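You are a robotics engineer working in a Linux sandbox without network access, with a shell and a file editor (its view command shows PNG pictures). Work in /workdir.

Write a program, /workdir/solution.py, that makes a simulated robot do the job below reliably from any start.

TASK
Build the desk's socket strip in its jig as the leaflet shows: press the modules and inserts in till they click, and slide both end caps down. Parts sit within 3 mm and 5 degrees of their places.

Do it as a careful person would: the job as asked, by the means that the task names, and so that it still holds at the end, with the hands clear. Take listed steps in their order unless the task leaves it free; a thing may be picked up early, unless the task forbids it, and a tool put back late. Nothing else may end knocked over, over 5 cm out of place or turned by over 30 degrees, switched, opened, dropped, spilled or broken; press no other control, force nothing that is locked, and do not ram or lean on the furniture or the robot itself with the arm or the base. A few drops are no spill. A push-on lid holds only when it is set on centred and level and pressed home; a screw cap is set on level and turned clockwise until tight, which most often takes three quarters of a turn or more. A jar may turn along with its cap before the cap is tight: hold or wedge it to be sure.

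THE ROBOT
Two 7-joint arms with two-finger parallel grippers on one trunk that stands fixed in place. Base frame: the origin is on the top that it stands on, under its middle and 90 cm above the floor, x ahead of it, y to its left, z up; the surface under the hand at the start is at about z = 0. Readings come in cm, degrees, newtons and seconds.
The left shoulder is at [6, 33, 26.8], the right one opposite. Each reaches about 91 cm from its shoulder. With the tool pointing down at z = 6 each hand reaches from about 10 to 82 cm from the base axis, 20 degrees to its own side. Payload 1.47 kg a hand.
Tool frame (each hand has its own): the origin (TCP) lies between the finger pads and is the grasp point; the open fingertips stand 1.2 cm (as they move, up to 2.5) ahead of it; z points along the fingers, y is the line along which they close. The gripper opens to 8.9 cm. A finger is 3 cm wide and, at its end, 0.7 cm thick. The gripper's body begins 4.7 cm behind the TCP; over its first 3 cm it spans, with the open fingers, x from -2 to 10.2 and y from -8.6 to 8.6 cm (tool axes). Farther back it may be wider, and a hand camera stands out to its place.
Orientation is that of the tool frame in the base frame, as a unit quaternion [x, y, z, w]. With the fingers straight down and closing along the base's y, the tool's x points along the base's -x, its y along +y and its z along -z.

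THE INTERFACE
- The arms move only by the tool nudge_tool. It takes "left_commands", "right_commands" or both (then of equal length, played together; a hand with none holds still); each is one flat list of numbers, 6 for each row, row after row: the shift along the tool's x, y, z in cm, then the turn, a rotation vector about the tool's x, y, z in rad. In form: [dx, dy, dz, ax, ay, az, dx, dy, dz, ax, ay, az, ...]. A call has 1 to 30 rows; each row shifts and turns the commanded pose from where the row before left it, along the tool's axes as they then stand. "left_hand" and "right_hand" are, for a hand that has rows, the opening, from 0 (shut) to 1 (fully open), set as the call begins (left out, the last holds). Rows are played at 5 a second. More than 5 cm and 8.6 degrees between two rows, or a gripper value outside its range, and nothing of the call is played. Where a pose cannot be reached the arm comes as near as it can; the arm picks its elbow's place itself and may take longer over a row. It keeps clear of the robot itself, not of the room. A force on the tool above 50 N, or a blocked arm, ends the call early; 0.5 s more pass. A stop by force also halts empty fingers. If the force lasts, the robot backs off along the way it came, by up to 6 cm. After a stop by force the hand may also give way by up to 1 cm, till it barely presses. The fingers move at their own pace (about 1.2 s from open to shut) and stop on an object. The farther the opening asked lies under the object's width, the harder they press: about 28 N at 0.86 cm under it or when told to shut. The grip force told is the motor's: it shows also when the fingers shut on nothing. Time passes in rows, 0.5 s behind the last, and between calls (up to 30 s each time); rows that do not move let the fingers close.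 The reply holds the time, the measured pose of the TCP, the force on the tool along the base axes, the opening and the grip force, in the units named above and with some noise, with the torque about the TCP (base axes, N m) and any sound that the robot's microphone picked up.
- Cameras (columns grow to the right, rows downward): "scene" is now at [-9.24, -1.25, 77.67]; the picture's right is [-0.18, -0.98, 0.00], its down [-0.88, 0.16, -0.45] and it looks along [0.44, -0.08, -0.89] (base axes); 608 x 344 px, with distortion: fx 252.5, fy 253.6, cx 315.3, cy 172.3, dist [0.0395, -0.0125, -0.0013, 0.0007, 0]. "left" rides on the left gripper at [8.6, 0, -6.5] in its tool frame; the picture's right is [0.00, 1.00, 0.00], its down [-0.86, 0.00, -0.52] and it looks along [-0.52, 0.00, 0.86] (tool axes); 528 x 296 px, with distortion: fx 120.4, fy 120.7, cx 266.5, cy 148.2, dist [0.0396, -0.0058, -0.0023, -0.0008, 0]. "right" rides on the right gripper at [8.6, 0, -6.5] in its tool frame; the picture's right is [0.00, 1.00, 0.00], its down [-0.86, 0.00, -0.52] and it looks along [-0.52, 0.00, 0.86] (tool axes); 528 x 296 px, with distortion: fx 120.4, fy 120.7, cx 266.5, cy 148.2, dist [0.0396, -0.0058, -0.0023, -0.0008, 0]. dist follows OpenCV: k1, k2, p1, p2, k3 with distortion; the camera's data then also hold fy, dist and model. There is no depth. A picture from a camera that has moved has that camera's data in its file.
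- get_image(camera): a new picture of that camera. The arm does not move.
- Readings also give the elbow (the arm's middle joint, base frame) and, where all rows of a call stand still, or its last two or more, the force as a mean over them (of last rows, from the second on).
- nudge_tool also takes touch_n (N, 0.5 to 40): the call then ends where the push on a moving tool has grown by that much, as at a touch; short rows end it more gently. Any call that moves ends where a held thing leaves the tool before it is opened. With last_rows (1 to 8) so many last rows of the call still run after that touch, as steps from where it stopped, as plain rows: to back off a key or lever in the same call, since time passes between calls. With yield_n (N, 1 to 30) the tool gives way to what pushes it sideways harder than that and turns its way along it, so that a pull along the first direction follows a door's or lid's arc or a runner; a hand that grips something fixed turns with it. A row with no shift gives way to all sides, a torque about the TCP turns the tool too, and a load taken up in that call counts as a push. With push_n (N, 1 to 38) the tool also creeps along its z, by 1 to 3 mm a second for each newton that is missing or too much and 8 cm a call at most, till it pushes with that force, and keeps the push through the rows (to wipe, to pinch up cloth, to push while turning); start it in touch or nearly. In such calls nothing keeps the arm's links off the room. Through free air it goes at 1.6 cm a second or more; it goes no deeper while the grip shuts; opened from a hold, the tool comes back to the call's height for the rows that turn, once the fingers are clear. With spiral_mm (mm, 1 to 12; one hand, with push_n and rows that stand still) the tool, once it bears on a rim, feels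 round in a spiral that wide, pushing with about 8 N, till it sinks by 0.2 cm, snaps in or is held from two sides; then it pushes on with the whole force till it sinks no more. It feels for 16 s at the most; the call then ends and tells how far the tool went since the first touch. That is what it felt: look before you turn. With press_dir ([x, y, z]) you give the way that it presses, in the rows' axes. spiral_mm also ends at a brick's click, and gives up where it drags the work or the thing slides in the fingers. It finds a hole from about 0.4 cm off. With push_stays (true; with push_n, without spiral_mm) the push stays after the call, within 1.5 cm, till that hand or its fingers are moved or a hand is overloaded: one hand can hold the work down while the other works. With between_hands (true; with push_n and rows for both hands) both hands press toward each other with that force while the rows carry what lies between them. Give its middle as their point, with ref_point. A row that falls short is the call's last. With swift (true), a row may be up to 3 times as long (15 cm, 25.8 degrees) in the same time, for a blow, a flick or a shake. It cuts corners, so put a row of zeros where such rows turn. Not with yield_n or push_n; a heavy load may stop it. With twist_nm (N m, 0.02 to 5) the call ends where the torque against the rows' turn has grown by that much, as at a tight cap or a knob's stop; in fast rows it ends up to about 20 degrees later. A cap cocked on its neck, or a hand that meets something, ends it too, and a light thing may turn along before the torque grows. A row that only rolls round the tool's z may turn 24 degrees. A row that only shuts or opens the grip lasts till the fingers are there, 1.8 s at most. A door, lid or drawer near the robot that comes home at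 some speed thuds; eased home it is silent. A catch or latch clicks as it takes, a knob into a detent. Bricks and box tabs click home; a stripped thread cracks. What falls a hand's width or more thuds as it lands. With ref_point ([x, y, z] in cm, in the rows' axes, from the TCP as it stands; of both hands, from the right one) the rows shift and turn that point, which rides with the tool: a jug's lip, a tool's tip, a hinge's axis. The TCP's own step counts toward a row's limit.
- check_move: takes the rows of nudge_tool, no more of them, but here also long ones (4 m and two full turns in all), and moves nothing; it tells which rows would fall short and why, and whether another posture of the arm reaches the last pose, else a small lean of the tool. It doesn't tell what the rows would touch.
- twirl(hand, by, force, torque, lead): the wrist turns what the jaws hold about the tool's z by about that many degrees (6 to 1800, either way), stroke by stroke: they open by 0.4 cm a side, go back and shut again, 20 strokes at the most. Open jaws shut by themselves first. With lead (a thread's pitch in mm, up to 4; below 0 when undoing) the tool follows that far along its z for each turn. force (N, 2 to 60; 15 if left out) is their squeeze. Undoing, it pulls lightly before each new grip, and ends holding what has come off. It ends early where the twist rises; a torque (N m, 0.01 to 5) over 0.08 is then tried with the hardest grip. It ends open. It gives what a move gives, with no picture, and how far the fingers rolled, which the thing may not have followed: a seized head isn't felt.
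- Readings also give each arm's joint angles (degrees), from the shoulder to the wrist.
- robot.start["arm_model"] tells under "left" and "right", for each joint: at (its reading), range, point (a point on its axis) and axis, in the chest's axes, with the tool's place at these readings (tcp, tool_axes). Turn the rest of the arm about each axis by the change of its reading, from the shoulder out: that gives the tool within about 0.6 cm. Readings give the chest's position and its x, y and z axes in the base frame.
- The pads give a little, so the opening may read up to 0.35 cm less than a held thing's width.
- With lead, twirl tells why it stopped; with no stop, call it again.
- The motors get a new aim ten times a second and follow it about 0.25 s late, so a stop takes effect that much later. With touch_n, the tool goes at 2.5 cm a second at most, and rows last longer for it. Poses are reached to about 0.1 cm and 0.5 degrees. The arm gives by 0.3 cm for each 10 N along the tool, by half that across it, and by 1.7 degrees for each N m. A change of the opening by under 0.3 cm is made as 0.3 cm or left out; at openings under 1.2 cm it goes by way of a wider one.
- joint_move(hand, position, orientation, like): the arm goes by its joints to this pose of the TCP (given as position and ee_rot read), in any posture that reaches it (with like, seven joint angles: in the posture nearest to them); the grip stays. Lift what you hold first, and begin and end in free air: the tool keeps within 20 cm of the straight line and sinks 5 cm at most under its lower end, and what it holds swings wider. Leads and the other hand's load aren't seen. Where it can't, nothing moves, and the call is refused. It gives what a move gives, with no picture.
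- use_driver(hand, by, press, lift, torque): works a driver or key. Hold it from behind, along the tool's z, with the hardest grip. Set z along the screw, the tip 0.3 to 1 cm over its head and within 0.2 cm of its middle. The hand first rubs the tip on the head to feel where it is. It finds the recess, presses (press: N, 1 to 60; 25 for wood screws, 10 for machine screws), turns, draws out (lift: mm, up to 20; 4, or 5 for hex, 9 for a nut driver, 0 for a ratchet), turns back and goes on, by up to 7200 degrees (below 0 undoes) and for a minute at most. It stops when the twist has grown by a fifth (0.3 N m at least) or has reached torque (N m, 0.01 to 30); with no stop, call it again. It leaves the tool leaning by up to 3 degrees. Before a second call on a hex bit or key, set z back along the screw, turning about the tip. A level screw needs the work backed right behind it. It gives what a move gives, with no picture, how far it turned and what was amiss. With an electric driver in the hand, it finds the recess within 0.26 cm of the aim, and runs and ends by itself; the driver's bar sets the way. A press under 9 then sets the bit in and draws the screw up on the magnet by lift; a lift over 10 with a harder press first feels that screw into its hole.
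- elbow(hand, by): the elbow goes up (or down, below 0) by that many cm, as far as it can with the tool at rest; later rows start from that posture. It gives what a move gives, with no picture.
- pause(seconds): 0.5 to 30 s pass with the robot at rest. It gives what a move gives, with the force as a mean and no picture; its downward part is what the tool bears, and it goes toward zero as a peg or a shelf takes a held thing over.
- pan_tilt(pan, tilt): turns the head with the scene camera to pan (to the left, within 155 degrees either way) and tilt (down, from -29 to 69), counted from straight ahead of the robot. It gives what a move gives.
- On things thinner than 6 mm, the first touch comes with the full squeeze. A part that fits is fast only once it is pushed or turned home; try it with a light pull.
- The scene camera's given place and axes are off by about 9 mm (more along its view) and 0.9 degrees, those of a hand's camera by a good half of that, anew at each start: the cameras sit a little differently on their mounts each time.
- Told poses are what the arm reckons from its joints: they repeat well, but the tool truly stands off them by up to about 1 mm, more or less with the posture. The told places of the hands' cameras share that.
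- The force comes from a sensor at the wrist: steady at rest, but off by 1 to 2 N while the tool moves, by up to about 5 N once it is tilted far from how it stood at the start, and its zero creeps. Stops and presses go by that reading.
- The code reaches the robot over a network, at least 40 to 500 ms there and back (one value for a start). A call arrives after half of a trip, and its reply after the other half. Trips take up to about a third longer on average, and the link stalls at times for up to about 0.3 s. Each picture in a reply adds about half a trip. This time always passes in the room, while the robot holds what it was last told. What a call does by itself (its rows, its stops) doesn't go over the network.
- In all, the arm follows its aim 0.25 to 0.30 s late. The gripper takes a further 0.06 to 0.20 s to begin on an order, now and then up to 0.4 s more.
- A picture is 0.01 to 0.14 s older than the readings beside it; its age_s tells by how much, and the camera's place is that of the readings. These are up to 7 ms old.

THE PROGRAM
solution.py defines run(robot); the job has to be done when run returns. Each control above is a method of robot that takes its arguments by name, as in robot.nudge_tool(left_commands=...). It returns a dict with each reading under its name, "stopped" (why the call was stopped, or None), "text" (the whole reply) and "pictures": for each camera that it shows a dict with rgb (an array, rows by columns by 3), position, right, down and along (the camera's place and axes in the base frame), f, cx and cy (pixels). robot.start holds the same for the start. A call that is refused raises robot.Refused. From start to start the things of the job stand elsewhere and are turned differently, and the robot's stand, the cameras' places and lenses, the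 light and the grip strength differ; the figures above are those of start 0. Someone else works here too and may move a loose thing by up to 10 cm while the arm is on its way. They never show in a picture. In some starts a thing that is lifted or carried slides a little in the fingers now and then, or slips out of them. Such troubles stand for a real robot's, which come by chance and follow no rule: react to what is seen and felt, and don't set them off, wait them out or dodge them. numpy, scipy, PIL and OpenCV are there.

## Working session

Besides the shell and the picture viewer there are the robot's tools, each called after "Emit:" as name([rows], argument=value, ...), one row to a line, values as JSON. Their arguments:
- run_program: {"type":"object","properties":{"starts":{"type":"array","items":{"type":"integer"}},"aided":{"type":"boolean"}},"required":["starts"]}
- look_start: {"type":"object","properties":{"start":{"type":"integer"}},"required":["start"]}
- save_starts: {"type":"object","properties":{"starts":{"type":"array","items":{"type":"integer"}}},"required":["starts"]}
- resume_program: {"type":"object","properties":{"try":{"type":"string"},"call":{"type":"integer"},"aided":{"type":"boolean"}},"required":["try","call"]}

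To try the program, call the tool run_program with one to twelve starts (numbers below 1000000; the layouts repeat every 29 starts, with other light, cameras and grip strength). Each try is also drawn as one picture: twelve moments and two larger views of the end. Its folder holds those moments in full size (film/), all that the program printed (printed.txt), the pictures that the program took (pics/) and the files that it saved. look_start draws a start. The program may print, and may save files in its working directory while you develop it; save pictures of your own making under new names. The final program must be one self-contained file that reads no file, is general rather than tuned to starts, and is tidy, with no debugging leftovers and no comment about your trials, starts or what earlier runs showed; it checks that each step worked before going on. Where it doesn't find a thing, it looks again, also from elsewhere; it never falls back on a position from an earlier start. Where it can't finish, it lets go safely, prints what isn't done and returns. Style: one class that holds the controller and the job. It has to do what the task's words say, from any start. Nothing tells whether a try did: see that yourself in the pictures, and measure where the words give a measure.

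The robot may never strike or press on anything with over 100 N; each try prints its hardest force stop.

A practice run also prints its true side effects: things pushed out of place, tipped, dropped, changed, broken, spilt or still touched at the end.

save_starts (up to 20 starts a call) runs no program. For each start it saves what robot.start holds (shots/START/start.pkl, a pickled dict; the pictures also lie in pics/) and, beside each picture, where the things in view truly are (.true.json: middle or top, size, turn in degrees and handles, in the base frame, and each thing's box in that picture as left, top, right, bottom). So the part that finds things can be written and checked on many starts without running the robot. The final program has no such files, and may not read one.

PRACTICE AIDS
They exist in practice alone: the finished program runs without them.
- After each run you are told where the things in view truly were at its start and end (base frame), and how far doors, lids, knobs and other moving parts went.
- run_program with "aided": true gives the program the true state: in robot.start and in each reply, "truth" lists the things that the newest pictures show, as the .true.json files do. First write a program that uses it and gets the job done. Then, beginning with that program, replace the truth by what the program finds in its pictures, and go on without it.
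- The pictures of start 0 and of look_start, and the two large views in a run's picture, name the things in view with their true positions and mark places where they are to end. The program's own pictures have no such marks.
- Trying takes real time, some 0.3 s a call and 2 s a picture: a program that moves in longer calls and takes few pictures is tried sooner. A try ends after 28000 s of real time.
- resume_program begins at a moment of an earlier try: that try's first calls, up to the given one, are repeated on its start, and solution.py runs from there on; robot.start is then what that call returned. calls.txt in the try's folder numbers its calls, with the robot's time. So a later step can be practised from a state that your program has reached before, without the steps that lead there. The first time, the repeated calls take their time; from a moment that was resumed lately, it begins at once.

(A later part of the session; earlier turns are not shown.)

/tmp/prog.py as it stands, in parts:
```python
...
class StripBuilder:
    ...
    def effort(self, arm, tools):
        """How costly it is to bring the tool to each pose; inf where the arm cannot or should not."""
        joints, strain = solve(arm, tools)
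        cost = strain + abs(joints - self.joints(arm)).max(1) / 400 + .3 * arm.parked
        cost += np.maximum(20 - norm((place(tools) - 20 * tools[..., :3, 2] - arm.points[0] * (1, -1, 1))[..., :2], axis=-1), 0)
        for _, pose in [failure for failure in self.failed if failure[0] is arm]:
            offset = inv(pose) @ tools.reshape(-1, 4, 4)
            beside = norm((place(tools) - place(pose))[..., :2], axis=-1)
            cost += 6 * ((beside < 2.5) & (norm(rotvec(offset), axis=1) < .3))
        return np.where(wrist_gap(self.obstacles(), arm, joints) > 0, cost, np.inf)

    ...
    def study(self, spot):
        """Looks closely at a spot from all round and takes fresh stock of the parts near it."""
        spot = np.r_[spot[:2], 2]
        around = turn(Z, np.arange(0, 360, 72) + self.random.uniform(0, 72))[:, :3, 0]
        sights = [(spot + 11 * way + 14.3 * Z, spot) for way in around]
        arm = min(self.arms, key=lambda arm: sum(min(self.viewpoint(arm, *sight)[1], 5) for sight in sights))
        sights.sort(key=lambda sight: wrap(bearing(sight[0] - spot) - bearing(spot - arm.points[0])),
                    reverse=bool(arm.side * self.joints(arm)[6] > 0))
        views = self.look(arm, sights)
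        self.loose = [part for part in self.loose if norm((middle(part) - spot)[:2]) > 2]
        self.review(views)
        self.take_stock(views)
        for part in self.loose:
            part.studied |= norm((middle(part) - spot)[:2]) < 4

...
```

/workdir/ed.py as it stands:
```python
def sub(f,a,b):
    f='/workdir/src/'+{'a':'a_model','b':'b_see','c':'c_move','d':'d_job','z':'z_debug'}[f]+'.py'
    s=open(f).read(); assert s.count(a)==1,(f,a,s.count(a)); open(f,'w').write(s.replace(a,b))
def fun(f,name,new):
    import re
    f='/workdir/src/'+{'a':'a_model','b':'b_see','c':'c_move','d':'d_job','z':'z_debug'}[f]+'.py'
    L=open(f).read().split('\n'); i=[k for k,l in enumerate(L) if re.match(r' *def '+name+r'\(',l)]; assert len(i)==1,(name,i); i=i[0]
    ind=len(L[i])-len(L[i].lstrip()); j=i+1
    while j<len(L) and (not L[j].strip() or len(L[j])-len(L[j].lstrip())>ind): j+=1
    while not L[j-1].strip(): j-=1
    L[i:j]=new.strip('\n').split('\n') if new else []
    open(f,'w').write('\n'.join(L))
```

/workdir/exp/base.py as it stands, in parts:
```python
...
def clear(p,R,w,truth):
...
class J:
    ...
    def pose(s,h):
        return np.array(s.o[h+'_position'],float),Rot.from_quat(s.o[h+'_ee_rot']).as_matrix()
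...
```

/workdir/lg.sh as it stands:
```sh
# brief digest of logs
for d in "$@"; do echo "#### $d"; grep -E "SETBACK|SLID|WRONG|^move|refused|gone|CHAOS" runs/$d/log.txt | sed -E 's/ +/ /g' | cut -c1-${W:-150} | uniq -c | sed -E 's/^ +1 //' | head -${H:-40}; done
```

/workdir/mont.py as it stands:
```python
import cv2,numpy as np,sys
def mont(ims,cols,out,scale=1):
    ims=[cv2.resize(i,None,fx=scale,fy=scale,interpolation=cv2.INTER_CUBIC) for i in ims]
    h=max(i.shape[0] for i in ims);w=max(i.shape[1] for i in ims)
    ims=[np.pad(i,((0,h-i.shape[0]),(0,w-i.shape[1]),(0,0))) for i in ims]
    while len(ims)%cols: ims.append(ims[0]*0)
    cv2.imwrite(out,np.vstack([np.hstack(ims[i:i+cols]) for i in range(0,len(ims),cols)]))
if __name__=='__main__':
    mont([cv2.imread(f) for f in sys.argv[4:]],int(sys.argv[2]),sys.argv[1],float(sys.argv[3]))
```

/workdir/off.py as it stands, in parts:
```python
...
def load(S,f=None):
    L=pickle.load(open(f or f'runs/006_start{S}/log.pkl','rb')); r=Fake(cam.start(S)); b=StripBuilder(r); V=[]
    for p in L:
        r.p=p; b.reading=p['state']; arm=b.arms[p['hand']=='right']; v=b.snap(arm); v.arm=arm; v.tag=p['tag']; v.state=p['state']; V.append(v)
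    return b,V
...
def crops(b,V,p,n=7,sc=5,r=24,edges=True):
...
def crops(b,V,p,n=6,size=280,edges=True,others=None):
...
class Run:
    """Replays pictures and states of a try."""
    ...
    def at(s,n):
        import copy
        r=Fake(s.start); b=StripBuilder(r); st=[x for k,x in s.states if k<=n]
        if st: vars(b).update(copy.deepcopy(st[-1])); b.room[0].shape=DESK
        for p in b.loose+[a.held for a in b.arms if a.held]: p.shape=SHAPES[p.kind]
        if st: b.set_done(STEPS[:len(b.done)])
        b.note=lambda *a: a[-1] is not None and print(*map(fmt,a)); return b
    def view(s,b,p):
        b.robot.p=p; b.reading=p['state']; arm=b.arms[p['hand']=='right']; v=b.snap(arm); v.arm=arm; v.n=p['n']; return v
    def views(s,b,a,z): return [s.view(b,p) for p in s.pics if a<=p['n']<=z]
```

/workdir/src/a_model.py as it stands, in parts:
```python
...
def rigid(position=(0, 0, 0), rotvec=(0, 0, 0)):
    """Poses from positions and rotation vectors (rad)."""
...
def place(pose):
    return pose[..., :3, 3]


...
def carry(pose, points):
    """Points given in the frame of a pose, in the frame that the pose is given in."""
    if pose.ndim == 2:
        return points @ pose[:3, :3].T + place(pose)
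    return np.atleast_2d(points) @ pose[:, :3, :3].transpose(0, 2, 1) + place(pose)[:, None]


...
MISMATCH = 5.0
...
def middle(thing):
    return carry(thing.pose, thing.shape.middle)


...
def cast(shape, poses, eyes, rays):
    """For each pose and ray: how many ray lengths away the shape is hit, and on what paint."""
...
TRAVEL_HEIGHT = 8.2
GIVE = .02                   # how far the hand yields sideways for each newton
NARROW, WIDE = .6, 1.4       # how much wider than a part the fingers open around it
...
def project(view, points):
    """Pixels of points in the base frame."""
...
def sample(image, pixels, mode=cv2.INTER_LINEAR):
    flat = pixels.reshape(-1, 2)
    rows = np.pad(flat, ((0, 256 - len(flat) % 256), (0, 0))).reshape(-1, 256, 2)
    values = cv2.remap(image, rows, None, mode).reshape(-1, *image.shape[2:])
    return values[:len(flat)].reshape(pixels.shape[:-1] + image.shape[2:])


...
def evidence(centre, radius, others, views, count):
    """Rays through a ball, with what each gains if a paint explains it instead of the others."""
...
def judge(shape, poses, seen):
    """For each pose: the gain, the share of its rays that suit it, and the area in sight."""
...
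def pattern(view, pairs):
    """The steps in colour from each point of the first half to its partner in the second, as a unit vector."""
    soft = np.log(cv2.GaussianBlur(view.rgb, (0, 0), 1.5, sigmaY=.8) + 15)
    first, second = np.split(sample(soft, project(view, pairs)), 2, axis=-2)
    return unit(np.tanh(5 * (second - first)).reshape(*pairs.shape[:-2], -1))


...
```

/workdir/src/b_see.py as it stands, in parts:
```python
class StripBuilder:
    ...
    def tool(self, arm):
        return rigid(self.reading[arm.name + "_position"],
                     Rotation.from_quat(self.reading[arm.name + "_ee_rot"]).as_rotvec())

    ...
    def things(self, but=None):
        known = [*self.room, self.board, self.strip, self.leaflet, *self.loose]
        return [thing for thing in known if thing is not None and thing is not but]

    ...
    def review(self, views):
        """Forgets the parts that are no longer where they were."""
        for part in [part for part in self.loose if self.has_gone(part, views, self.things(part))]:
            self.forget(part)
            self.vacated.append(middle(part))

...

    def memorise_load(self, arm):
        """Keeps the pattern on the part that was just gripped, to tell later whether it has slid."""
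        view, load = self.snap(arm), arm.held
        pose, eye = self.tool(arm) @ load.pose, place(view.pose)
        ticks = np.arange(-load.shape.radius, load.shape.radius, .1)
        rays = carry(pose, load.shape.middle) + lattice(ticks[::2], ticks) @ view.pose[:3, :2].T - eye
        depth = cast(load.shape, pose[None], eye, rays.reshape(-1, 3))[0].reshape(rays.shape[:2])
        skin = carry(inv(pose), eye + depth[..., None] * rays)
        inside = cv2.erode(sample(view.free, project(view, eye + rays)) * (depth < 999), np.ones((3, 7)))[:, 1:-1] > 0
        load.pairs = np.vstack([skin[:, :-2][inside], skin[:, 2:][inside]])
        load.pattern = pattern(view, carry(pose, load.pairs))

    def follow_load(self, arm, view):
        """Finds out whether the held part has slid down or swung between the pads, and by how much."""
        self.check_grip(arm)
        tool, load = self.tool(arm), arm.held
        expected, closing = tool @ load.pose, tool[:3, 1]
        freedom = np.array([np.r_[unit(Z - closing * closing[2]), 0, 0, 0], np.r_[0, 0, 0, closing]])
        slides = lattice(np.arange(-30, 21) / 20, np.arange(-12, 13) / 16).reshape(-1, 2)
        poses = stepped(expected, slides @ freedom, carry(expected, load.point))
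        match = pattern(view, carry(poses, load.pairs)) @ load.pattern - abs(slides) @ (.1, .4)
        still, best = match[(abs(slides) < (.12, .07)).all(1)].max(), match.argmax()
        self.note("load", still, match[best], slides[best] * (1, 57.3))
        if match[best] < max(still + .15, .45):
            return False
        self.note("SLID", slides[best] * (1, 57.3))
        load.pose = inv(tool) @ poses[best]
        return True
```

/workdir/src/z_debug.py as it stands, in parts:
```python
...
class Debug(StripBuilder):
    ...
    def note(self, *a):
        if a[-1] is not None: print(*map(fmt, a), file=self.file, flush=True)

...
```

Emit:
run_program(starts=[2,3,5,12,16,22], aided=true)

```text
start 2: the program ran to its end; ended at 725 s after 471 calls; force stops 0; side effects: none; picture: runs/010_start2/film.png
truly, at the start (base frame, cm): channel end cap middle [22.0, 24.7, 3.1], turned 21.0 degrees; switch module middle [27.8, -13.5, 3.1], turned 63.0 degrees; fuse module middle [44.2, 16.9, 3.1], turned 0.0 degrees; white mains module middle [45.5, 26.9, 2.9], turned -113.0 degrees; white mains module middle [46.7, -3.5, 2.9], turned 74.0 degrees; red mains module middle [34.1, 26.8, 2.9], turned -143.0 degrees; charging module middle [38.7, 13.8, 2.9], turned 0.0 degrees; network module middle [38.3, -22.7, 2.9], turned 61.0 degrees; network insert middle [39.1, 8.5, 2.0], turned -156.0 degrees; network insert middle [38.4, -6.2, 2.0], turned 79.0 degrees; spray bottle trigger middle [73.7, 33.6, 22.5], turned to -0.0 degrees (shut 0.0, open 20.0); spray bottle middle [71.2, 36.3, 13.5], turned 132.0 degrees; socket strip leaflet middle [61.6, 1.7, 13.3], turned -91.0 degrees; green assembly board middle [33.5, 5.0, 1.1], turned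 -90.0 degrees; sponge middle [43.0, 51.0, 1.6]; socket strip channel middle [26.5, 5.0, 2.6], turned -90.0 degrees
truly, at the end (base frame, cm): channel end cap middle [26.6, 18.8, 3.1], turned 90.0 degrees; channel end cap middle [26.5, -8.8, 3.1], turned -90.0 degrees; switch module middle [26.6, 16.2, 3.5], turned 90.0 degrees; fuse module middle [26.6, 14.0, 3.5], turned -91.0 degrees; white mains module middle [26.5, 6.1, 3.3], turned 90.0 degrees; white mains module middle [26.5, 10.6, 3.3], turned 90.0 degrees; red mains module middle [26.5, 1.6, 3.3], turned 90.0 degrees; charging module middle [26.5, -1.8, 3.3], turned 90.0 degrees; network module middle [26.5, -5.2, 3.3], turned 90.0 degrees; network insert middle [26.5, -6.3, 5.1], turned -90.0 degrees; network insert middle [26.5, -4.1, 5.1], turned 90.0 degrees; sponge middle [43.0, 51.0, 1.6]
truly, parts that move: spray bottle trigger turns from 0 (shut) to 20 (open) degrees: -0 at the start, -0 to -0 on the way, -0 at the end; left desk cable flap turns from 0 (shut) to 105 (open) degrees: -0 at the start, -0 to -0 on the way, -0 at the end
The socket strip is built.
real 655 cpu 31

start 3: the program ran to its end; ended at 899 s after 492 calls; force stops 0; side effects: none; picture: runs/010_start3/film.png
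truly, at the start (base frame, cm): channel end cap middle [50.5, 19.4, 1.4], turned -141.0 degrees; channel end cap middle [46.3, -33.2, 3.1], turned 68.0 degrees; switch module middle [34.9, -20.1, 3.1], turned -127.0 degrees; fuse module middle [31.9, 7.8, 3.1], turned 12.0 degrees; white mains module middle [46.4, 3.6, 2.9], turned -35.0 degrees; white mains module middle [43.0, -20.5, 2.9], turned -109.0 degrees; red mains module middle [46.0, 13.2, 2.9], turned -60.0 degrees; charging module middle [38.9, -1.6, 2.9], turned 178.0 degrees; network module middle [18.0, -26.7, 2.6], turned -8.0 degrees; network insert middle [39.4, 3.5, 2.0], turned -149.0 degrees; network insert middle [34.3, -11.9, 2.0], turned -80.0 degrees; green assembly board middle [33.5, -10.0, 1.1], turned -90.0 degrees; socket strip leaflet middle [62.2, -10.5, 13.3], turned -92.0 degrees; socket strip channel middle [26.5, -10.0, 2.6], turned -90.0 degrees; spray bottle trigger middle [70.3, 26.1, 22.5], turned to -0.0 degrees (shut 0.0, open 20.0); spray bottle middle [67.2, 28.2, 13.5], turned 146.0 degrees
truly, at the end (base frame, cm): channel end cap middle [26.5, -23.7, 3.1], turned -90.0 degrees; channel end cap middle [26.5, 3.8, 3.1], turned 89.0 degrees; switch module middle [26.5, 1.3, 3.5], turned -90.0 degrees; fuse module middle [26.5, -1.0, 3.5], turned -90.0 degrees; white mains module middle [26.5, -4.3, 3.3], turned -90.0 degrees; white mains module middle [26.5, -8.8, 3.3], turned -90.0 degrees; red mains module middle [26.5, -13.3, 3.3], turned -90.0 degrees; charging module middle [26.5, -16.7, 3.3], turned 89.0 degrees; network module middle [26.5, -20.1, 3.3], turned 90.0 degrees; network insert middle [26.5, -21.2, 5.1], turned 90.0 degrees; network insert middle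 [26.5, -19.0, 5.1], turned -90.0 degrees
truly, parts that move: spray bottle trigger turns from 0 (shut) to 20 (open) degrees: -0 at the start, -0 to -0 on the way, -0 at the end; left desk cable flap turns from 0 (shut) to 105 (open) degrees: -0 at the start, -0 to -0 on the way, -0 at the end
The socket strip is built.
real 807 cpu 36

start 5: the program ran to its end; ended at 770 s after 472 calls; force stops 0; side effects: none; picture: runs/010_start5/film.png
truly, at the start (base frame, cm): channel end cap middle [22.4, 18.1, 3.1], turned 151.0 degrees; channel end cap middle [37.6, -32.7, 2.8], turned 165.0 degrees; switch module middle [32.8, -17.4, 3.1], turned -83.0 degrees; fuse module middle [33.5, 4.8, 3.1], turned -80.0 degrees; white mains module middle [39.0, 24.5, 2.9], turned 107.0 degrees; white mains module middle [32.3, -10.3, 2.9], turned 74.0 degrees; red mains module middle [30.0, 15.2, 2.9], turned -132.0 degrees; charging module middle [29.1, 0.3, 2.9], turned 83.0 degrees; network module middle [18.5, -20.8, 2.9], turned 155.0 degrees; network insert middle [41.0, 3.2, 2.0], turned 58.0 degrees; network insert middle [45.6, -12.8, 0.8], turned -176.0 degrees; socket strip leaflet middle [57.0, -4.3, 13.3], turned -92.0 degrees; green assembly board middle [28.5, 0.0, 1.1], turned -90.0 degrees; spray bottle trigger middle [70.4, 36.0, 22.5], turned to -0.0 degrees (shut 0.0, open 20.0); socket strip channel middle [21.5, 0.0, 2.6], turned -90.0 degrees; sponge middle [38.0, 46.0, 1.6]
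truly, at the end (base frame, cm): channel end cap middle [21.5, 13.7, 3.1], turned 90.0 degrees; channel end cap middle [21.5, -13.8, 3.1], turned -90.0 degrees; switch module middle [21.5, 11.2, 3.5], turned 90.0 degrees; fuse module middle [21.5, 9.0, 3.5], turned -90.0 degrees; white mains module middle [21.5, 1.1, 3.3], turned 90.0 degrees; white mains module middle [21.5, 5.6, 3.3], turned 90.0 degrees; red mains module middle [21.5, -3.4, 3.3], turned -90.0 degrees; charging module middle [21.5, -6.8, 3.3], turned 90.0 degrees; network module middle [21.5, -10.2, 3.3], turned 91.0 degrees; network insert middle [21.5, -9.1, 5.1], turned 92.0 degrees; network insert middle [21.5, -11.3, 5.1], turned -89.0 degrees; sponge middle [38.0, 46.0, 1.6]
truly, parts that move: spray bottle trigger turns from 0 (shut) to 20 (open) degrees: -0 at the start, -0 to -0 on the way, -0 at the end; left desk cable flap turns from 0 (shut) to 105 (open) degrees: -0 at the start, -0 to -0 on the way, -0 at the end
The socket strip is built.
real 718 cpu 31

start 12: the program ran to its end; ended at 818 s after 468 calls; force stops 0; side effects: none; picture: runs/010_start12/film.png
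truly, at the start (base frame, cm): channel end cap middle [28.9, 26.1, 1.3], turned -83.0 degrees; channel end cap middle [38.5, -31.5, 3.1], turned -153.0 degrees; switch module middle [34.1, -24.3, 3.1], turned -121.0 degrees; fuse module middle [29.7, -4.7, 3.1], turned 99.0 degrees; white mains module middle [37.0, 4.4, 2.9], turned 47.0 degrees; white mains module middle [40.8, -14.5, 2.9], turned -64.0 degrees; red mains module middle [28.3, 10.2, 2.9], turned -89.0 degrees; charging module middle [39.4, 11.3, 2.9], turned 76.0 degrees; network module middle [33.1, -40.7, 2.9], turned -85.0 degrees; network insert middle [28.3, 0.6, 2.0], turned -42.0 degrees; network insert middle [28.8, -15.6, 2.0], turned -72.0 degrees; socket strip leaflet middle [57.5, -12.3, 13.3], turned -90.0 degrees; spray bottle trigger middle [68.0, 23.5, 22.5], turned to -0.0 degrees (shut 0.0, open 20.0); spray bottle middle [65.0, 25.6, 13.5], turned 144.0 degrees; green assembly board middle [28.5, -10.0, 1.1], turned -90.0 degrees; socket strip channel middle [21.5, -10.0, 2.6], turned -90.0 degrees
truly, at the end (base frame, cm): channel end cap middle [21.4, -23.8, 3.1], turned -90.0 degrees; channel end cap middle [21.4, 3.8, 3.1], turned 90.0 degrees; switch module middle [21.5, 1.3, 3.5], turned -90.0 degrees; fuse module middle [21.5, -1.0, 3.5], turned 90.0 degrees; white mains module middle [21.5, -4.3, 3.3], turned -90.0 degrees; white mains module middle [21.5, -8.8, 3.3], turned -90.0 degrees; red mains module middle [21.5, -13.3, 3.3], turned -90.0 degrees; charging module middle [21.5, -16.7, 3.3], turned 90.0 degrees; network module middle [21.5, -20.1, 3.3], turned 90.0 degrees; network insert middle [21.5, -21.2, 5.1], turned -90.0 degrees; network insert middle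 [21.5, -19.0, 5.1], turned -90.0 degrees; sponge middle [38.0, 36.0, 1.6]
truly, parts that move: spray bottle trigger turns from 0 (shut) to 20 (open) degrees: -0 at the start, -0 to -0 on the way, -0 at the end; left desk cable flap turns from 0 (shut) to 105 (open) degrees: -0 at the start, -0 to -0 on the way, -0 at the end
The socket strip is built.
real 737 cpu 32

start 16: the program ran to its end; ended at 689 s after 393 calls; force stops 0; side effects: none; picture: runs/010_start16/film.png
truly, at the start (base frame, cm): channel end cap middle [22.7, -32.2, 3.1], turned -123.0 degrees; switch module middle [37.3, -27.2, 3.1], turned -55.0 degrees; fuse module middle [40.1, -9.3, 3.1], turned -111.0 degrees; white mains module middle [44.3, 4.0, 2.9], turned 83.0 degrees; white mains module middle [35.3, -19.3, 2.9], turned 2.0 degrees; red mains module middle [39.2, 14.1, 2.9], turned 17.0 degrees; charging module middle [47.4, -10.0, 2.9], turned 23.0 degrees; network module middle [22.6, -42.1, 2.7], turned -180.0 degrees; network insert middle [39.1, 8.5, 2.0], turned -101.0 degrees; network insert middle [48.4, -16.0, 1.2], turned 6.0 degrees; socket strip leaflet middle [62.2, -9.5, 13.3], turned -90.0 degrees; spray bottle trigger middle [71.1, 16.9, 22.5], turned to -0.0 degrees (shut 0.0, open 20.0); green assembly board middle [33.5, -10.0, 1.1], turned -90.0 degrees; socket strip channel middle [26.5, -10.0, 2.6], turned -90.0 degrees; spray bottle middle [69.9, 20.4, 13.5], turned 109.0 degrees; blue microfibre cloth middle [60.9, -60.0, 0.9], its own corners [[67.8, -50.8, 0.3], [66.8, -53.4, 2.5], [66.9, -53.8, 2.8], [67.8, -50.9, 0.1]], 14% lying open
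truly, at the end (base frame, cm): channel end cap middle [26.5, 3.8, 3.1], turned 90.0 degrees; channel end cap middle [26.5, -23.7, 3.1], turned -90.0 degrees; switch module middle [26.5, 1.3, 3.5], turned -90.0 degrees; fuse module middle [26.5, -1.0, 3.5], turned -89.0 degrees; white mains module middle [26.5, -8.8, 3.3], turned 90.0 degrees; white mains module middle [26.5, -4.3, 3.3], turned -89.0 degrees; red mains module middle [26.5, -13.3, 3.3], turned -90.0 degrees; charging module middle [26.6, -16.7, 3.3], turned 90.0 degrees; network module middle [26.6, -20.1, 3.3], turned -89.0 degrees; network insert middle [26.6, -21.2, 5.1], turned -90.0 degrees; network insert middle [26.5, -19.0, 5.1], turned 92.0 degrees
truly, parts that move: spray bottle trigger turns from 0 (shut) to 20 (open) degrees: -0 at the start, -0 to -0 on the way, -0 at the end; left desk cable flap turns from 0 (shut) to 105 (open) degrees: -0 at the start, -0 to -0 on the way, -0 at the end
The socket strip is built.
real 640 cpu 25

start 22: the program ran to its end; ended at 803 s after 473 calls; force stops 0; side effects: none; picture: runs/010_start22/film.png
truly, at the start (base frame, cm): channel end cap middle [22.5, 22.8, 2.8], turned 178.0 degrees; channel end cap middle [40.6, -39.4, 3.1], turned -167.0 degrees; switch module middle [29.5, -27.0, 3.1], turned -90.0 degrees; fuse module middle [30.9, 0.0, 3.1], turned 8.0 degrees; white mains module middle [38.7, 8.5, 2.9], turned -127.0 degrees; white mains module middle [34.8, -21.5, 2.9], turned -93.0 degrees; red mains module middle [31.5, 14.0, 2.9], turned -90.0 degrees; charging module middle [32.3, -10.8, 2.9], turned -98.0 degrees; network module middle [20.7, -34.6, 2.9], turned 115.0 degrees; network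 insert middle [25.0, 14.3, 2.0], turned 108.0 degrees; network insert middle [45.0, -26.6, 0.8], turned 160.0 degrees; spray bottle trigger middle [66.6, 18.0, 22.5], turned to -0.0 degrees (shut 0.0, open 20.0); socket strip leaflet middle [58.0, -8.7, 13.3], turned -95.0 degrees; green assembly board middle [28.5, -10.0, 1.1], turned -90.0 degrees; socket strip channel middle [21.5, -10.0, 2.6], turned -90.0 degrees; spray bottle middle [64.5, 21.0, 13.5], turned 124.0 degrees
truly, at the end (base frame, cm): channel end cap middle [21.5, 3.7, 3.1], turned 90.0 degrees; channel end cap middle [21.5, -23.9, 3.1], turned -90.0 degrees; switch module middle [21.5, 1.2, 3.5], turned -90.0 degrees; fuse module middle [21.5, -1.1, 3.5], turned -90.0 degrees; white mains module middle [21.5, -4.5, 3.3], turned -90.0 degrees; white mains module middle [21.5, -9.0, 3.3], turned -90.0 degrees; red mains module middle [21.5, -13.5, 3.3], turned -90.0 degrees; charging module middle [21.5, -16.8, 3.3], turned 90.0 degrees; network module middle [21.5, -20.2, 3.3], turned -90.0 degrees; network insert middle [21.4, -19.1, 5.1], turned -90.0 degrees; network insert middle [21.5, -21.3, 5.1], turned -91.0 degrees; sponge middle [38.0, 36.0, 1.6]
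truly, parts that move: spray bottle trigger turns from 0 (shut) to 20 (open) degrees: -0 at the start, -0 to -0 on the way, -0 at the end; left desk cable flap turns from 0 (shut) to 105 (open) degrees: -0 at the start, -0 to -0 on the way, -0 at the end
The socket strip is built.
real 702 cpu 29
```

```bash
cd /workdir && mkdir -p good && cp solution.py good/v1_debug.py && W=130 bash lg.sh 010_start{2,3,5,12,16,22}; cat runs/010_*/log.txt | grep "^load" | awk '$2<0.6' | tr '\n' ';' | sed -E 's/ +/ /g; s/load //g'; echo; cat runs/010_*/log.txt | grep "^pressed" | awk '$2>7{print $2,$3,$4}' | tr '\n' ';'; echo; cat runs/010_*/log.txt | grep -c spiral_mm;  cat runs/010_*/log.txt | grep "^entered" | awk '{print $2}' | sort -n | tr '\n' ' '; grep -h -o "heard[^']*" runs/010_*/log.txt | sort | uniq -c
```

```text
#### 010_start2
truth network insert [26.55 -6.16 5.66] yaw 89.8 lean 0 [-0.05 2.16 -0.56] 90.00 0 WRONG
move end cap [16.19 -6.64 1.33] yaw -4.8 lean 86 g/a 4.0 su 0.97 sh 0.90 left axis 1 cost 1.3/0.0 tip [-0.9 -0. 0.05] z [-1. -0. 0
SETBACK what the fingers closed on is not as wide as the end cap
move end cap [10.24 -4.13 1.31] yaw -4.0 lean 87 g/a 3.9 su 0.96 sh 0.86 right axis 1 cost 2.6/0.0 tip [-0.59 -0. -0.38] z [-0.98 
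move end cap [ 31.46 -16.87 2.09] yaw -0.4 lean 85 g/a 4.4 su 0.98 sh 0.83 left axis 1 cost 3.3/0.0 tip [-0.54 0. -0.75] z [-0.91 
#### 010_start3
gone? network insert 0.03 5.17
refused [ 17.68 -26.85 10.82] 6.07 0.12
SETBACK the arm was held up
move network module [ 17.9 -26.63 2.62] yaw -6.2 lean 14 g/a 4.0 su 0.95 sh 0.79 left axis 1 cost 3.1/0.0 tip [-0.92 -0. -1.42] z 
truth network insert [ 26.4 -21.16 5.97] yaw -90.1 lean 0 [ 0.1 2.16 -0.87] -90.00 0 WRONG
move end cap [50.51 19.41 1.47] yaw -17.6 lean 90 g/a 3.5 su 0.95 sh 0.78 right axis 1 cost 1.7/0.0 tip [ 0.9 0. -0.5] z [1. 0. 0.
move end cap [29.64 14.07 2.29] yaw 120.3 lean 90 g/a 3.6 su 0.95 sh 0.73 right axis 1 cost 3.2/0.0 tip [ 0.31 -0. -1.25] z [ 0.91
#### 010_start5
refused [ 13.24 -18.37 11.75] 5.60 0.28
move network insert [ 45.62 -12.91 0.88] yaw 3.4 lean 85 g/a 3.0 su 0.84 sh 0.92 left axis 1 cost 6.8/0.0 tip [ 0. 0. -1.5] z [1. 
move network insert [ 31.59 -16.98 1.71] yaw -140.1 lean 85 g/a 3.4 su 0.91 sh 0.94 left axis 1 cost 5.1/0.0 tip [ 0.27 -0. -0.53]
truth network insert [ 21.39 -11.16 5.56] yaw -89.4 lean 1 [ 0.01 2.16 -0.46] 92.00 1 WRONG
#### 010_start12
gone? network insert 0.68 10.19
gone? white mains module 0.49 60.91
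SETBACK a part has been moved
truth network insert [ 21.34 -21.03 5.6 ] yaw 89.8 lean 2 [ 0.06 2.03 -0.5 ] -90.00 1 WRONG
move end cap [29. 26.09 1.36] yaw -83.0 lean 85 g/a 4.0 su 0.98 sh 0.92 left axis 1 cost 4.6/0.0 tip [-0.54 0. -0.75] z [-0.91 0. 
refused [ 21.43 -23.63 13.23] 13.17 150.23
refused [ 21.43 -23.63 13.23] 5.65 0.20
SETBACK the arm was held up
#### 010_start16
truth network insert [ 26.4 -19.02 8.42] yaw 90.3 lean 0 [ 0. 0.22 -0.52] 90.00 1 WRONG
truth network insert [ 26.42 -19.15 5.72] yaw 91.9 lean 1 [-0.02 0.25 -0.52] 92.00 0 WRONG
truth network insert [ 26.58 -21.14 5.51] yaw 90.7 lean 2 [-0.08 2.14 -0.41] 92.00 0 WRONG
#### 010_start22
move network insert [ 44.89 -26.55 0.92] yaw -19.4 lean 85 g/a 3.3 su 0.87 sh 0.84 left axis 1 cost 8.8/0.0 tip [-0.39 0. -0.01] z
move network insert [30.41 15.06 1.72] yaw 41.7 lean 88 g/a 3.6 su 0.89 sh 0.86 left axis 1 cost 5.5/0.0 tip [ 0. 0. -0.4] z [ 0.9
refused [ 34.68 -15.86 11.2 ] 32.06 167.44
refused [ 34.01 -11.92 15.2 ] 28.32 167.44
refused [ 34.68 -15.86 11.2 ] 28.98 167.48
refused [ 34.01 -11.92 15.2 ] 24.64 167.57
truth network insert [ 21.44 -21.26 5.52] yaw -89.1 lean 1 [-0.04 2.16 -0.42] -89.00 0 WRONG
refused [22.65 24.54 11.3 ] 7.70 0.03
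SETBACK the arm was held up
refused [ 21.43 -24.2 10.67] 5.59 0.16
0.09 0.33 [0.55 0. ];0.00 0.25 [0.55 0. ];0.36 0.36 [0. 3.58];0.49 0.49 [0. 0.];0.55 0.55 [0. 0.];0.50 0.50 [-0.1 0. ];0.50 0.52 [ 0.15 -17.91];0.37 0.38 [-0.15 0. ];0.33 0.34 [-0.15 0. ];0.46 0.46 [-0.05 0. ];0.58 0.58 [ 0.1 -3.58];0.50 0.61 [ 0.25 -17.91];0.10 0.16 [ 1. 17.91];0.38 0.42 [ 0.1 -28.65];0.16 0.16 [0.1 3.58];-0.04 0.26 [-1.5 0. ];0.59 0.61 [ 0.35 -21.49];-0.01 0.34 [0.85 3.58];0.27 0.34 [0.95 0. ];0.55 0.55 [-0.1 0. ];0.20 0.20 [0. 0.];0.58 0.58 [ 0.2 -7.16];-0.13 0.13 [ 0.6 -39.39];0.23 0.24 [ 0.2 -7.16];0.50 0.50 [-0.05 -3.58];0.53 0.54 [ 0.15 -10.74];0.59 0.59 [0. 0.];0.54 0.54 [0. 0.];0.45 0.46 [0.15 0. ];0.15 0.37 [-0.8 0. ];0.50 0.50 [0.1 0. ];-0.03 0.15 [ 0.95 -3.58];
20 -0.02 1;20 -0.01 1;20 -0.01 1;20 -0.01 1;20 -0.01 1;20 -0.06 1;20 -0.07 1;24 -0.09 1;24 -0.08 1;20 -0.06 1;20 -0.07 1;20 -0.06 1;20 -0.04 1;20 -0.03 1;20 -0.01 1;20 -0.06 1;24 -0.01 1;24 -0.04 1;20 -0.01 1;20 -0.05 1;20 -0.06 1;20 -0.07 1;20 -0.03 1;20 -0.05 1;20 -0.07 1;24 -0.09 1;24 -0.11 1;20 -0.04 1;20 -0.03 1;20 -0.00 1;20 -0.03 1;20 -0.08 1;20 -0.08 1;20 -0.04 1;24 -0.05 1;24 -0.06 1;20 -0.05 1;20 -0.04 1;20 -0.08 1;20 -0.07 1;20 -0.10 1;20 -0.08 1;20 -0.12 1;24 -0.12 1;24 -0.14 1;20 0.01 1;20 0.01 1;20 0.01 1;20 0.01 1;20 -0.02 1;20 0.00 1;20 -0.05 1;24 -0.03 1;24 -0.06 1;
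25
0.72 0.74 0.76 0.83 0.87 0.88 0.89 0.90 0.92 0.93 0.99 1.00 1.03 1.03 1.03 1.03 1.10 1.11 1.12 1.14 1.16 1.17 1.18 1.20 1.24 1.26 1.32 1.36 1.36 1.42 1.46 1.48 1.50 1.52 1.57 1.61 1.61 1.67 1.67 1.71 1.79 1.80 1.81 1.81 1.82 1.83 1.94 2.08 2.09 2.12 2.13 2.15 2.15 2.18 2.19 2.24 2.39 2.60 2.64 2.69 2.72 3.01 3.05 3.07 3.09 3.11      54 heard: snap
```

```bash
cd /workdir && f(){ grep -v " pic " runs/010_start$1/log.txt | grep -B$3 -A$4 "$2" | sed -E 's/stopped in row ([0-9]+) \((left|right) hand\)/stop\1/; s/ +/ /g' | cut -c1-175; echo; }; f 2 "not as wide" 5 0; f 3 "held up" 5 3; f 12 "held up" 6 12; f 22 "held up" 4 3; f 22 "refused . 21.43" 0 4; f 12 "gone? white" 2 8;  f 22 "refused . 34.68 -15.86 11.2 . 32" 2 9
```

```text
 .357 t529.0 nudge l [13.97, -6.39, 10.6] F[-0.3, -0.2, -0.3] w5.73/0.1 {'left_hand': 0.64} 
 .358 t532.6 nudge l [14.08, -6.44, 3.25] F[-0.4, -0.2, -0.2] w5.73/0.0 {'touch_n': 4} 
 .359 t534.0 nudge l [14.02, -6.47, 2.75] F[-0.5, -0.5, -0.4] w5.73/0.1 {'touch_n': 4} 
 .360 t536.0 nudge l [14.0, -6.46, 2.73] F[-0.5, -0.3, 0.0] w0.0/21.0 {'left_hand': 0.0} 
 .361 t537.6 nudge l [14.0, -6.45, 2.72] F[-0.5, -0.4, -0.4] w5.69/0.0 {'left_hand': 0.64} 
SETBACK what the fingers closed on is not as wide as the end cap

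fit left axis 1 cost 5.6/6.0 tip [-0.55 -0. -1.68] z [-0.42 -0. -0.91]
 .237 t437.6 nudge l [38.97, 5.9, 9.66] F[0.4, 0.3, 0.3] w6.29/0.0 {'left_hand': 0.71} 
 .238 t441.0 joint l [18.37, -20.91, 11.82] F[0.3, 0.2, 0.4] w6.29/0.0 
refused [ 17.68 -26.85 10.82] 6.07 0.12
 .240 t443.5 nudge l [18.23, -22.37, 11.57] F[0.3, 0.2, 0.5] w6.29/0.1 {'touch_n': 6} 
SETBACK the arm was held up
===== network module call 240 cpu 20.10 missing {}
part network module [ 17.9 -26.63 2.62] yaw -6.2 lean 14 g/a 4.0 su 0.95 sh 0.79
move network module [ 17.9 -26.63 2.62] yaw -6.2 lean 14 g/a 4.0 su 0.95 sh 0.79 left axis 1 cost 3.1/0.0 tip [-0.92 -0. -1.42] z [-0.71 -0. -0.71] to [27.53 12.06 4.95] up [0

 .413 t719.0 nudge l [33.35, -18.12, 5.93] F[-0.2, 0.0, 0.7] w5.19/26.9 {'left_hand': 0.0} 
 .415 t723.1 nudge l [33.36, -18.07, 13.3] F[0.1, -0.1, 0.1] w5.19/26.8 {'touch_n': 18} 
refused [ 21.43 -23.63 13.23] 13.17 150.23
 .416 t727.0 joint l [22.35, -19.75, 17.23] F[-0.2, 0.2, 0.1] w5.19/26.7 
refused [ 21.43 -23.63 13.23] 5.65 0.20
 .417 t729.7 nudge l [21.76, -22.02, 14.9] F[0.2, 0.0, 0.2] w5.19/27.7 {'touch_n': 6} 
SETBACK the arm was held up
 .418 t730.7 nudge l [21.78, -22.01, 14.9] F[0.3, 0.0, 0.3] w5.19/27.0 {'left_hand': 0.0} 
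 .419 t733.0 joint l [28.42, 12.1, 13.2] F[-0.1, -0.2, -0.1] w5.19/26.9 
load 0.78 0.78 [0. 0.]
truth end cap [28.49 12.11 10.43] yaw -0.2 lean 0 [ 0.11 -0.01 -0.03] 0.00 0 
 .421 t737.5 nudge l [28.42, 12.04, 6.53] F[0.1, 0.2, 0.0] w5.19/27.1 {'touch_n': 5} 
 .422 t740.2 nudge l [28.44, 12.02, 5.96] F[0.0, 0.0, 0.5] w5.19/27.6 {'touch_n': 2.5} stop10: the force on the tool changed by as much as was asked; the 
 .423 t741.6 nudge l [28.44, 12.02, 5.96] F[0.0, 0.0, 0.2] w6.61/0.0 {'left_hand': 0.74} 
 .424 t743.0 nudge l [28.46, 12.03, 10.14] F[-0.2, 0.0, 0.3] w6.61/0.1 
===== end cap call 424 cpu 28.44 missing {'end cap': 1}
study [28.52 12.02 3.19]
 .425 t744.6 nudge l [28.46, 12.01, 10.13] F[-0.1, 0.0, 0.3] w8.87/0.1 {'left_hand': 1.0} 
 .426 t747.8 joint l [30.96, 15.31, 9.8] F[0.0, -0.1, 0.4] w8.87/0.1 

 .392 t667.5 nudge r [21.92, 18.7, 9.8] F[1.1, 0.5, 0.2] w6.48/0.0 {'right_hand': 0.73} 
 .393 t669.1 joint r [29.46, 21.09, 12.3] F[0.5, 1.1, 0.4] w6.48/0.1 
refused [22.65 24.54 11.3 ] 7.70 0.03
 .395 t673.3 nudge r [23.83, 23.89, 11.51] F[0.9, 1.2, 0.2] w6.48/0.1 {'touch_n': 6} 
SETBACK the arm was held up
===== end cap call 395 cpu 24.46 missing {}
part end cap [22.4 22.86 2.85] yaw 178.2 lean 11 g/a 3.4 su 0.95 sh 0.87
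fit right axis 1 cost 1.3/2.4 tip [ 0.27 0. -1.77] z [ 0.21 0. -0.98]

refused [ 21.43 -24.2 10.67] 5.59 0.16
 .456 t783.4 nudge l [21.46, -23.76, 11.04] F[0.2, 0.0, 0.1] w3.19/0.0 {'touch_n': 6} 
 .457 t786.7 nudge l [21.51, -24.14, 7.89] F[0.2, -0.3, 0.8] w3.19/0.0 {'touch_n': 4} stop13: the force on the tool changed by as much as was asked; the 
 .458 t789.1 nudge l [21.6, -24.19, 7.86] F[-0.1, 4.0, 7.3] w3.19/0.2 {'push_n': 7} 
pressed 7 -0.03 0

 .126 t216.4 joint r [37.0, -6.72, 11.49] F[-0.6, -0.1, 0.1] w6.23/0.0 
 .128 t218.2 joint r [40.71, -14.51, 10.49] F[-0.5, -0.1, 0.1] w6.23/0.1 
gone? white mains module 0.49 60.91
SETBACK a part has been moved
===== white mains module call 129 cpu 11.81 missing {'white mains module': 1}
study [ 40.74 -14.49 2.98]
 .130 t220.5 nudge r [40.7, -14.46, 10.49] F[-0.7, 0.2, 0.1] w8.84/0.0 {'right_hand': 1.0} 
 .131 t222.7 joint r [36.63, -14.12, 9.83] F[-0.8, 0.1, 0.0] w8.84/0.0 
 .133 t225.3 joint r [41.71, -16.74, 9.86] F[-0.7, -0.4, 0.1] w8.84/0.0 
 .135 t228.0 joint r [40.94, -14.43, 9.85] F[-0.3, -0.2, 0.2] w8.84/0.1 
 .137 t230.8 joint r [41.3, -12.15, 9.8] F[-0.6, -0.2, 0.1] w8.87/0.0 
```

```bash
cd /workdir && grep -v "^  \." runs/010_start12/log.txt | grep -A9 "gone? white" | cut -c1-130; cat > t10.py <<'E'
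from off import *
R=Run('010_start12'); b=R.at(124); V=R.views(b,127,129); p=[p for p in b.loose if 'white' in p.kind][0]
o=crops(b,V,p,2,300,False)
for v in V:
    seen=evidence(middle(p),p.shape.radius,b.things(p),[v],400); print(judge(p.shape,p.pose[None],seen))
    d,pa=cast(p.shape,p.pose[None],seen.eyes,seen.rays); c=sample(v.colour,project(v,seen.eyes+seen.rays))-v.tint
    for k in np.unique(pa[d<999]): print(k,np.percentile(c[(pa[0]==k)&(d[0]<999)],[10,50,90],axis=0).T.ravel())
cv2.imwrite('/tmp/o.png',np.hstack(o))
E
python3 t10.py; for s in 2 3 5 12 16 22; do grep -A1 "^load" runs/010_start$s/log.txt | grep -v "^--" | paste - - | awk '$2<0.5' | sed -E 's/ +/ /g' | cut -c1-60; done
```

```text
gone? white mains module 0.49 60.91
SETBACK a part has been moved
===== white mains module call 129 cpu 11.81 missing {'white mains module': 1}
study [ 40.74 -14.49   2.98]
[37.53 -7.46  1.5 ] 0.84 white mains module [37.19 -7.23  2.99] yaw 126.6 lean 0 g/a 4.1 su 0.98 sh 0.95
part white mains module [37.19 -7.23  2.99] yaw 126.6 lean 0 g/a 4.1 su 0.98 sh 0.95
fit right axis 1 cost 0.1/0.7 tip [ 0.  -0.  -1.8] z [ 0. -0. -1.]
approach 2 0.99 [ 0.02 -0.    0.  ] 0.21 white mains module [37.21 -7.24  2.99] yaw 126.8 lean 0 g/a 4.1 su 0.98 sh 0.95
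load 0.76 0.76 [0. 0.]
truth white mains module [21.5  -8.82  8.37] yaw 90.1 lean 0 [-0.    0.02 -0.07] -90.00 0 
(array([111.19]), array([0.93]), array([29.61]))
4 [0.11 0.16 0.17 0.14 0.2  0.2  0.25 0.71 0.76]
5 [ 0.11  0.14  0.17  0.19  0.2   0.21 -0.23 -0.02  0.2 ]
(array([-116.57]), array([0.07]), array([31.3]))
4 [-0.08 -0.06 -0.02 -0.06 -0.04 -0.02 -0.23  0.    0.05]
5 [-0.08 -0.06  0.03 -0.06 -0.04  0.04 -0.12  0.01  0.07]
load 0.10 0.16 [ 1. 17.91]	truth network insert [26.56 -6.18
load 0.38 0.42 [ 0.1 -28.65]	truth network insert [26.55 -6.
load 0.16 0.16 [0.1 3.58]	truth end cap [ 31.45 -17.03 10.47
load 0.20 0.20 [0. 0.]	truth network module [27.61 12.02 10.
load -0.13 0.13 [ 0.6 -39.39]	truth end cap [29.53 14.07 10.
load 0.23 0.24 [ 0.2 -7.16]	truth end cap [ 26.43 -23.6 4.12
load 0.45 0.46 [0.15 0. ]	truth network insert [ 31.51 -16.9
load 0.15 0.37 [-0.8 0. ]	truth network insert [ 31.51 -16.9
load -0.03 0.15 [ 0.95 -3.58]	truth end cap [ 21.44 -13.93 3
load 0.09 0.33 [0.55 0. ]	truth network insert [ 21.39 -21.1
load 0.00 0.25 [0.55 0. ]	truth network insert [ 21.34 -21.0
load 0.36 0.36 [0. 3.58]	truth end cap [ 33.5 -17.97 10.44] 
load 0.49 0.49 [0. 0.]	truth end cap [ 21.52 -23.78 4.98] ya
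load 0.37 0.38 [-0.15 0. ]	truth network insert [ 26.43 -21.
load 0.33 0.34 [-0.15 0. ]	truth network insert [ 26.58 -21.
load 0.46 0.46 [-0.05 0. ]	truth end cap [26.5 3.84 3.69] ya
load -0.04 0.26 [-1.5 0. ]	truth network insert [ 33.6 -17.8
load -0.01 0.34 [0.85 3.58]	truth end cap [21.44 3.92 4.06] 
load 0.27 0.34 [0.95 0. ]	truth end cap [ 21.46 -23.83 3.75]
```

View /tmp/o.png

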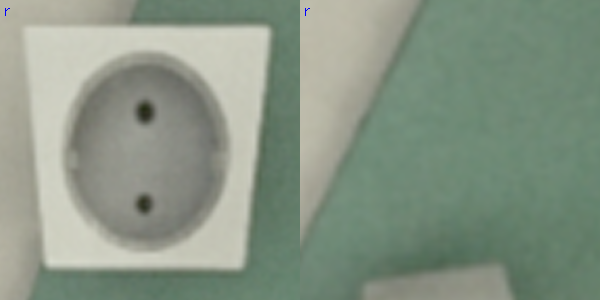

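```bash
cd /workdir && python3 - <<'E'
from ed import *
sub('b','''        match = pattern(view, carry(poses, load.pairs)) @ load.pattern - abs(slides) @ (.1, .4)
        still, best = match[(abs(slides) < (.12, .07)).all(1)].max(), match.argmax()
        self.note("load", still, match[best], slides[best] * (1, 57.3))
        if match[best] < max(still + .15, .45):
''','''        still = (abs(slides) < (.12, .07)).all(1)
        seen = evidence(carry(expected, load.shape.middle), load.shape.radius + 1.2, self.things(), [view], 1200)
        gain, _, area = judge(load.shape, poses, seen)
        likeness = np.maximum(pattern(view, carry(poses, load.pairs)) @ load.pattern, 0)
        match = likeness ** 3 + gain / (MISMATCH * area[still].max() + 1) - abs(slides) @ (.1, .4)
        best = match.argmax()
        self.note("load", match[still].max(), match[best], slides[best] * (1, 57.3))
        if match[best] < match[still].max() + .1:
''')
sub('d','''        self.review(views)
        views, before''','''        self.review(views[-1:])
        views, before''')
sub('c','''        cost += np.maximum(20 - norm((place(tools) - 20 * tools[..., :3, 2] - arm.points[0] * (1, -1, 1))[..., :2], axis=-1), 0)
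''','''        elbow_room = norm((place(tools) - 20 * tools[..., :3, 2] - arm.points[0] * (1, -1, 1))[..., :2], axis=-1)
        cost += np.where(elbow_room > SHOULDER_ROOM, np.maximum(SHOULDER_ROOM + 1.5 - elbow_room, 0), np.inf)
'''.replace('elbow_room','off_shoulder'))
sub('a',"GIVE = .02 ","SHOULDER_ROOM = 18.4         # how far the robot keeps a wrist from the other arm's shoulder\nGIVE = .02 ")
E
cat > t6.py <<'E'
from off import *
for nm in sys.argv[1:]:
  R=Run(nm); N={k for k,_ in R.states}; print(nm)
  for p in R.pics:
    if p['tag'][-2] in ('insert','set_down') and p['n'] in N:
        b=R.at(p['n']); v=R.view(b,p); out=[]; b.note=lambda *a: out.append(a)
        if not v.arm.held: continue
        pose=v.arm.held.pose
        try: b.follow_load(v.arm,v)
        except RuntimeError: continue
        a=out[0]
        if a[2]-a[1]>.02: print(p['n'],v.arm.held.kind,*map(fmt,a))
        elif p['n']%3==0:
            out.clear(); v.arm.held.pose=inv(b.tool(v.arm))@rigid(.5*Z)@b.tool(v.arm)@pose; b.follow_load(v.arm,v); a=out[0]
            if a[2]-a[1]<.1 or abs(a[3][0]+.5)>.16 or abs(a[3][1])>4: print('   fake',p['n'],v.arm.held.kind,*map(fmt,a))
E
python3 t6.py 010_start{2,3,5,12,16,22}; grep -A2 "^fit" runs/010_start3/log.txt | grep -B1 -A3 "cost 5.6" | head -0
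```

```text
010_start2
010_start3
010_start5
010_start12
010_start16
010_start22
```

```bash
cd /workdir && sed -i "s/p\['tag'\]\[-2\]/p['tag'][-1]/" t6.py && python3 t6.py 010_start{2,3,5,12,16,22}
```

```text
010_start2
143 white mains module load 0.78 0.83 [0.15 0.  ]
263 network insert load 0.58 0.73 [  0.25 -17.91]
010_start3
   fake 60 switch module load 0.01 0.53 [-0.3  -7.16]
   fake 252 network module load 0.77 0.87 [-0.5  0. ]
336 network insert load 0.52 0.59 [0.2 0. ]
010_start5
   fake 60 switch module load 0.12 0.36 [ -0.35 -10.74]
279 network insert load 0.46 0.75 [  0.3  -14.32]
342 network insert load 0.30 0.32 [0.35 0.  ]
378 network insert load 0.58 0.61 [  0.15 -10.74]
010_start12
010_start16
87 fuse module load 0.61 0.64 [ 0.1  -7.16]
   fake 300 network insert load 0.11 0.20 [-0.6  0. ]
010_start22
   fake 63 switch module load 0.02 0.64 [ -0.25 -10.74]
266 network insert load 0.50 0.60 [  0.35 -14.32]
   fake 300 network insert load 0.35 0.37 [ 0.   -7.16]
332 network insert load 0.43 0.45 [0.25 0.  ]
368 network insert load 0.72 0.76 [  0.3  -17.91]
```

```bash
cd /workdir && cat > t7.py <<'E'
from off import *
import off; off.best_views=lambda V,p,n:V
rows=[]
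for nm in sys.argv[2:]:
    R=Run(nm); out=[]; N={k for k,_ in R.states}
    for i,p in enumerate(R.pics):
        if p['tag'][-1]=='memorise_load':
            b=R.at(R.pics[i+1]['n']); v=R.view(b,p); h=v.arm.held
            if not h or sys.argv[1] not in h.kind or R.pics[i+1]['tag'][-1]!='insert': continue
            for q in R.pics[i:i+3]:
                v=R.view(b,q); im=crops(b,[v],Record(shape=h.shape,pose=b.tool(v.arm)@h.pose),1,200,False)[0]; cv2.putText(im,str(q['n']),(20,15),0,.5,(0,0,255)); out.append(im)
    rows.append(np.hstack((out+[out[0]*0]*6)[:6]))
cv2.imwrite('/tmp/o.png',np.vstack(rows))
E
python3 t7.py insert 010_start{16,5,2,22}
```

```text
(no output)
```

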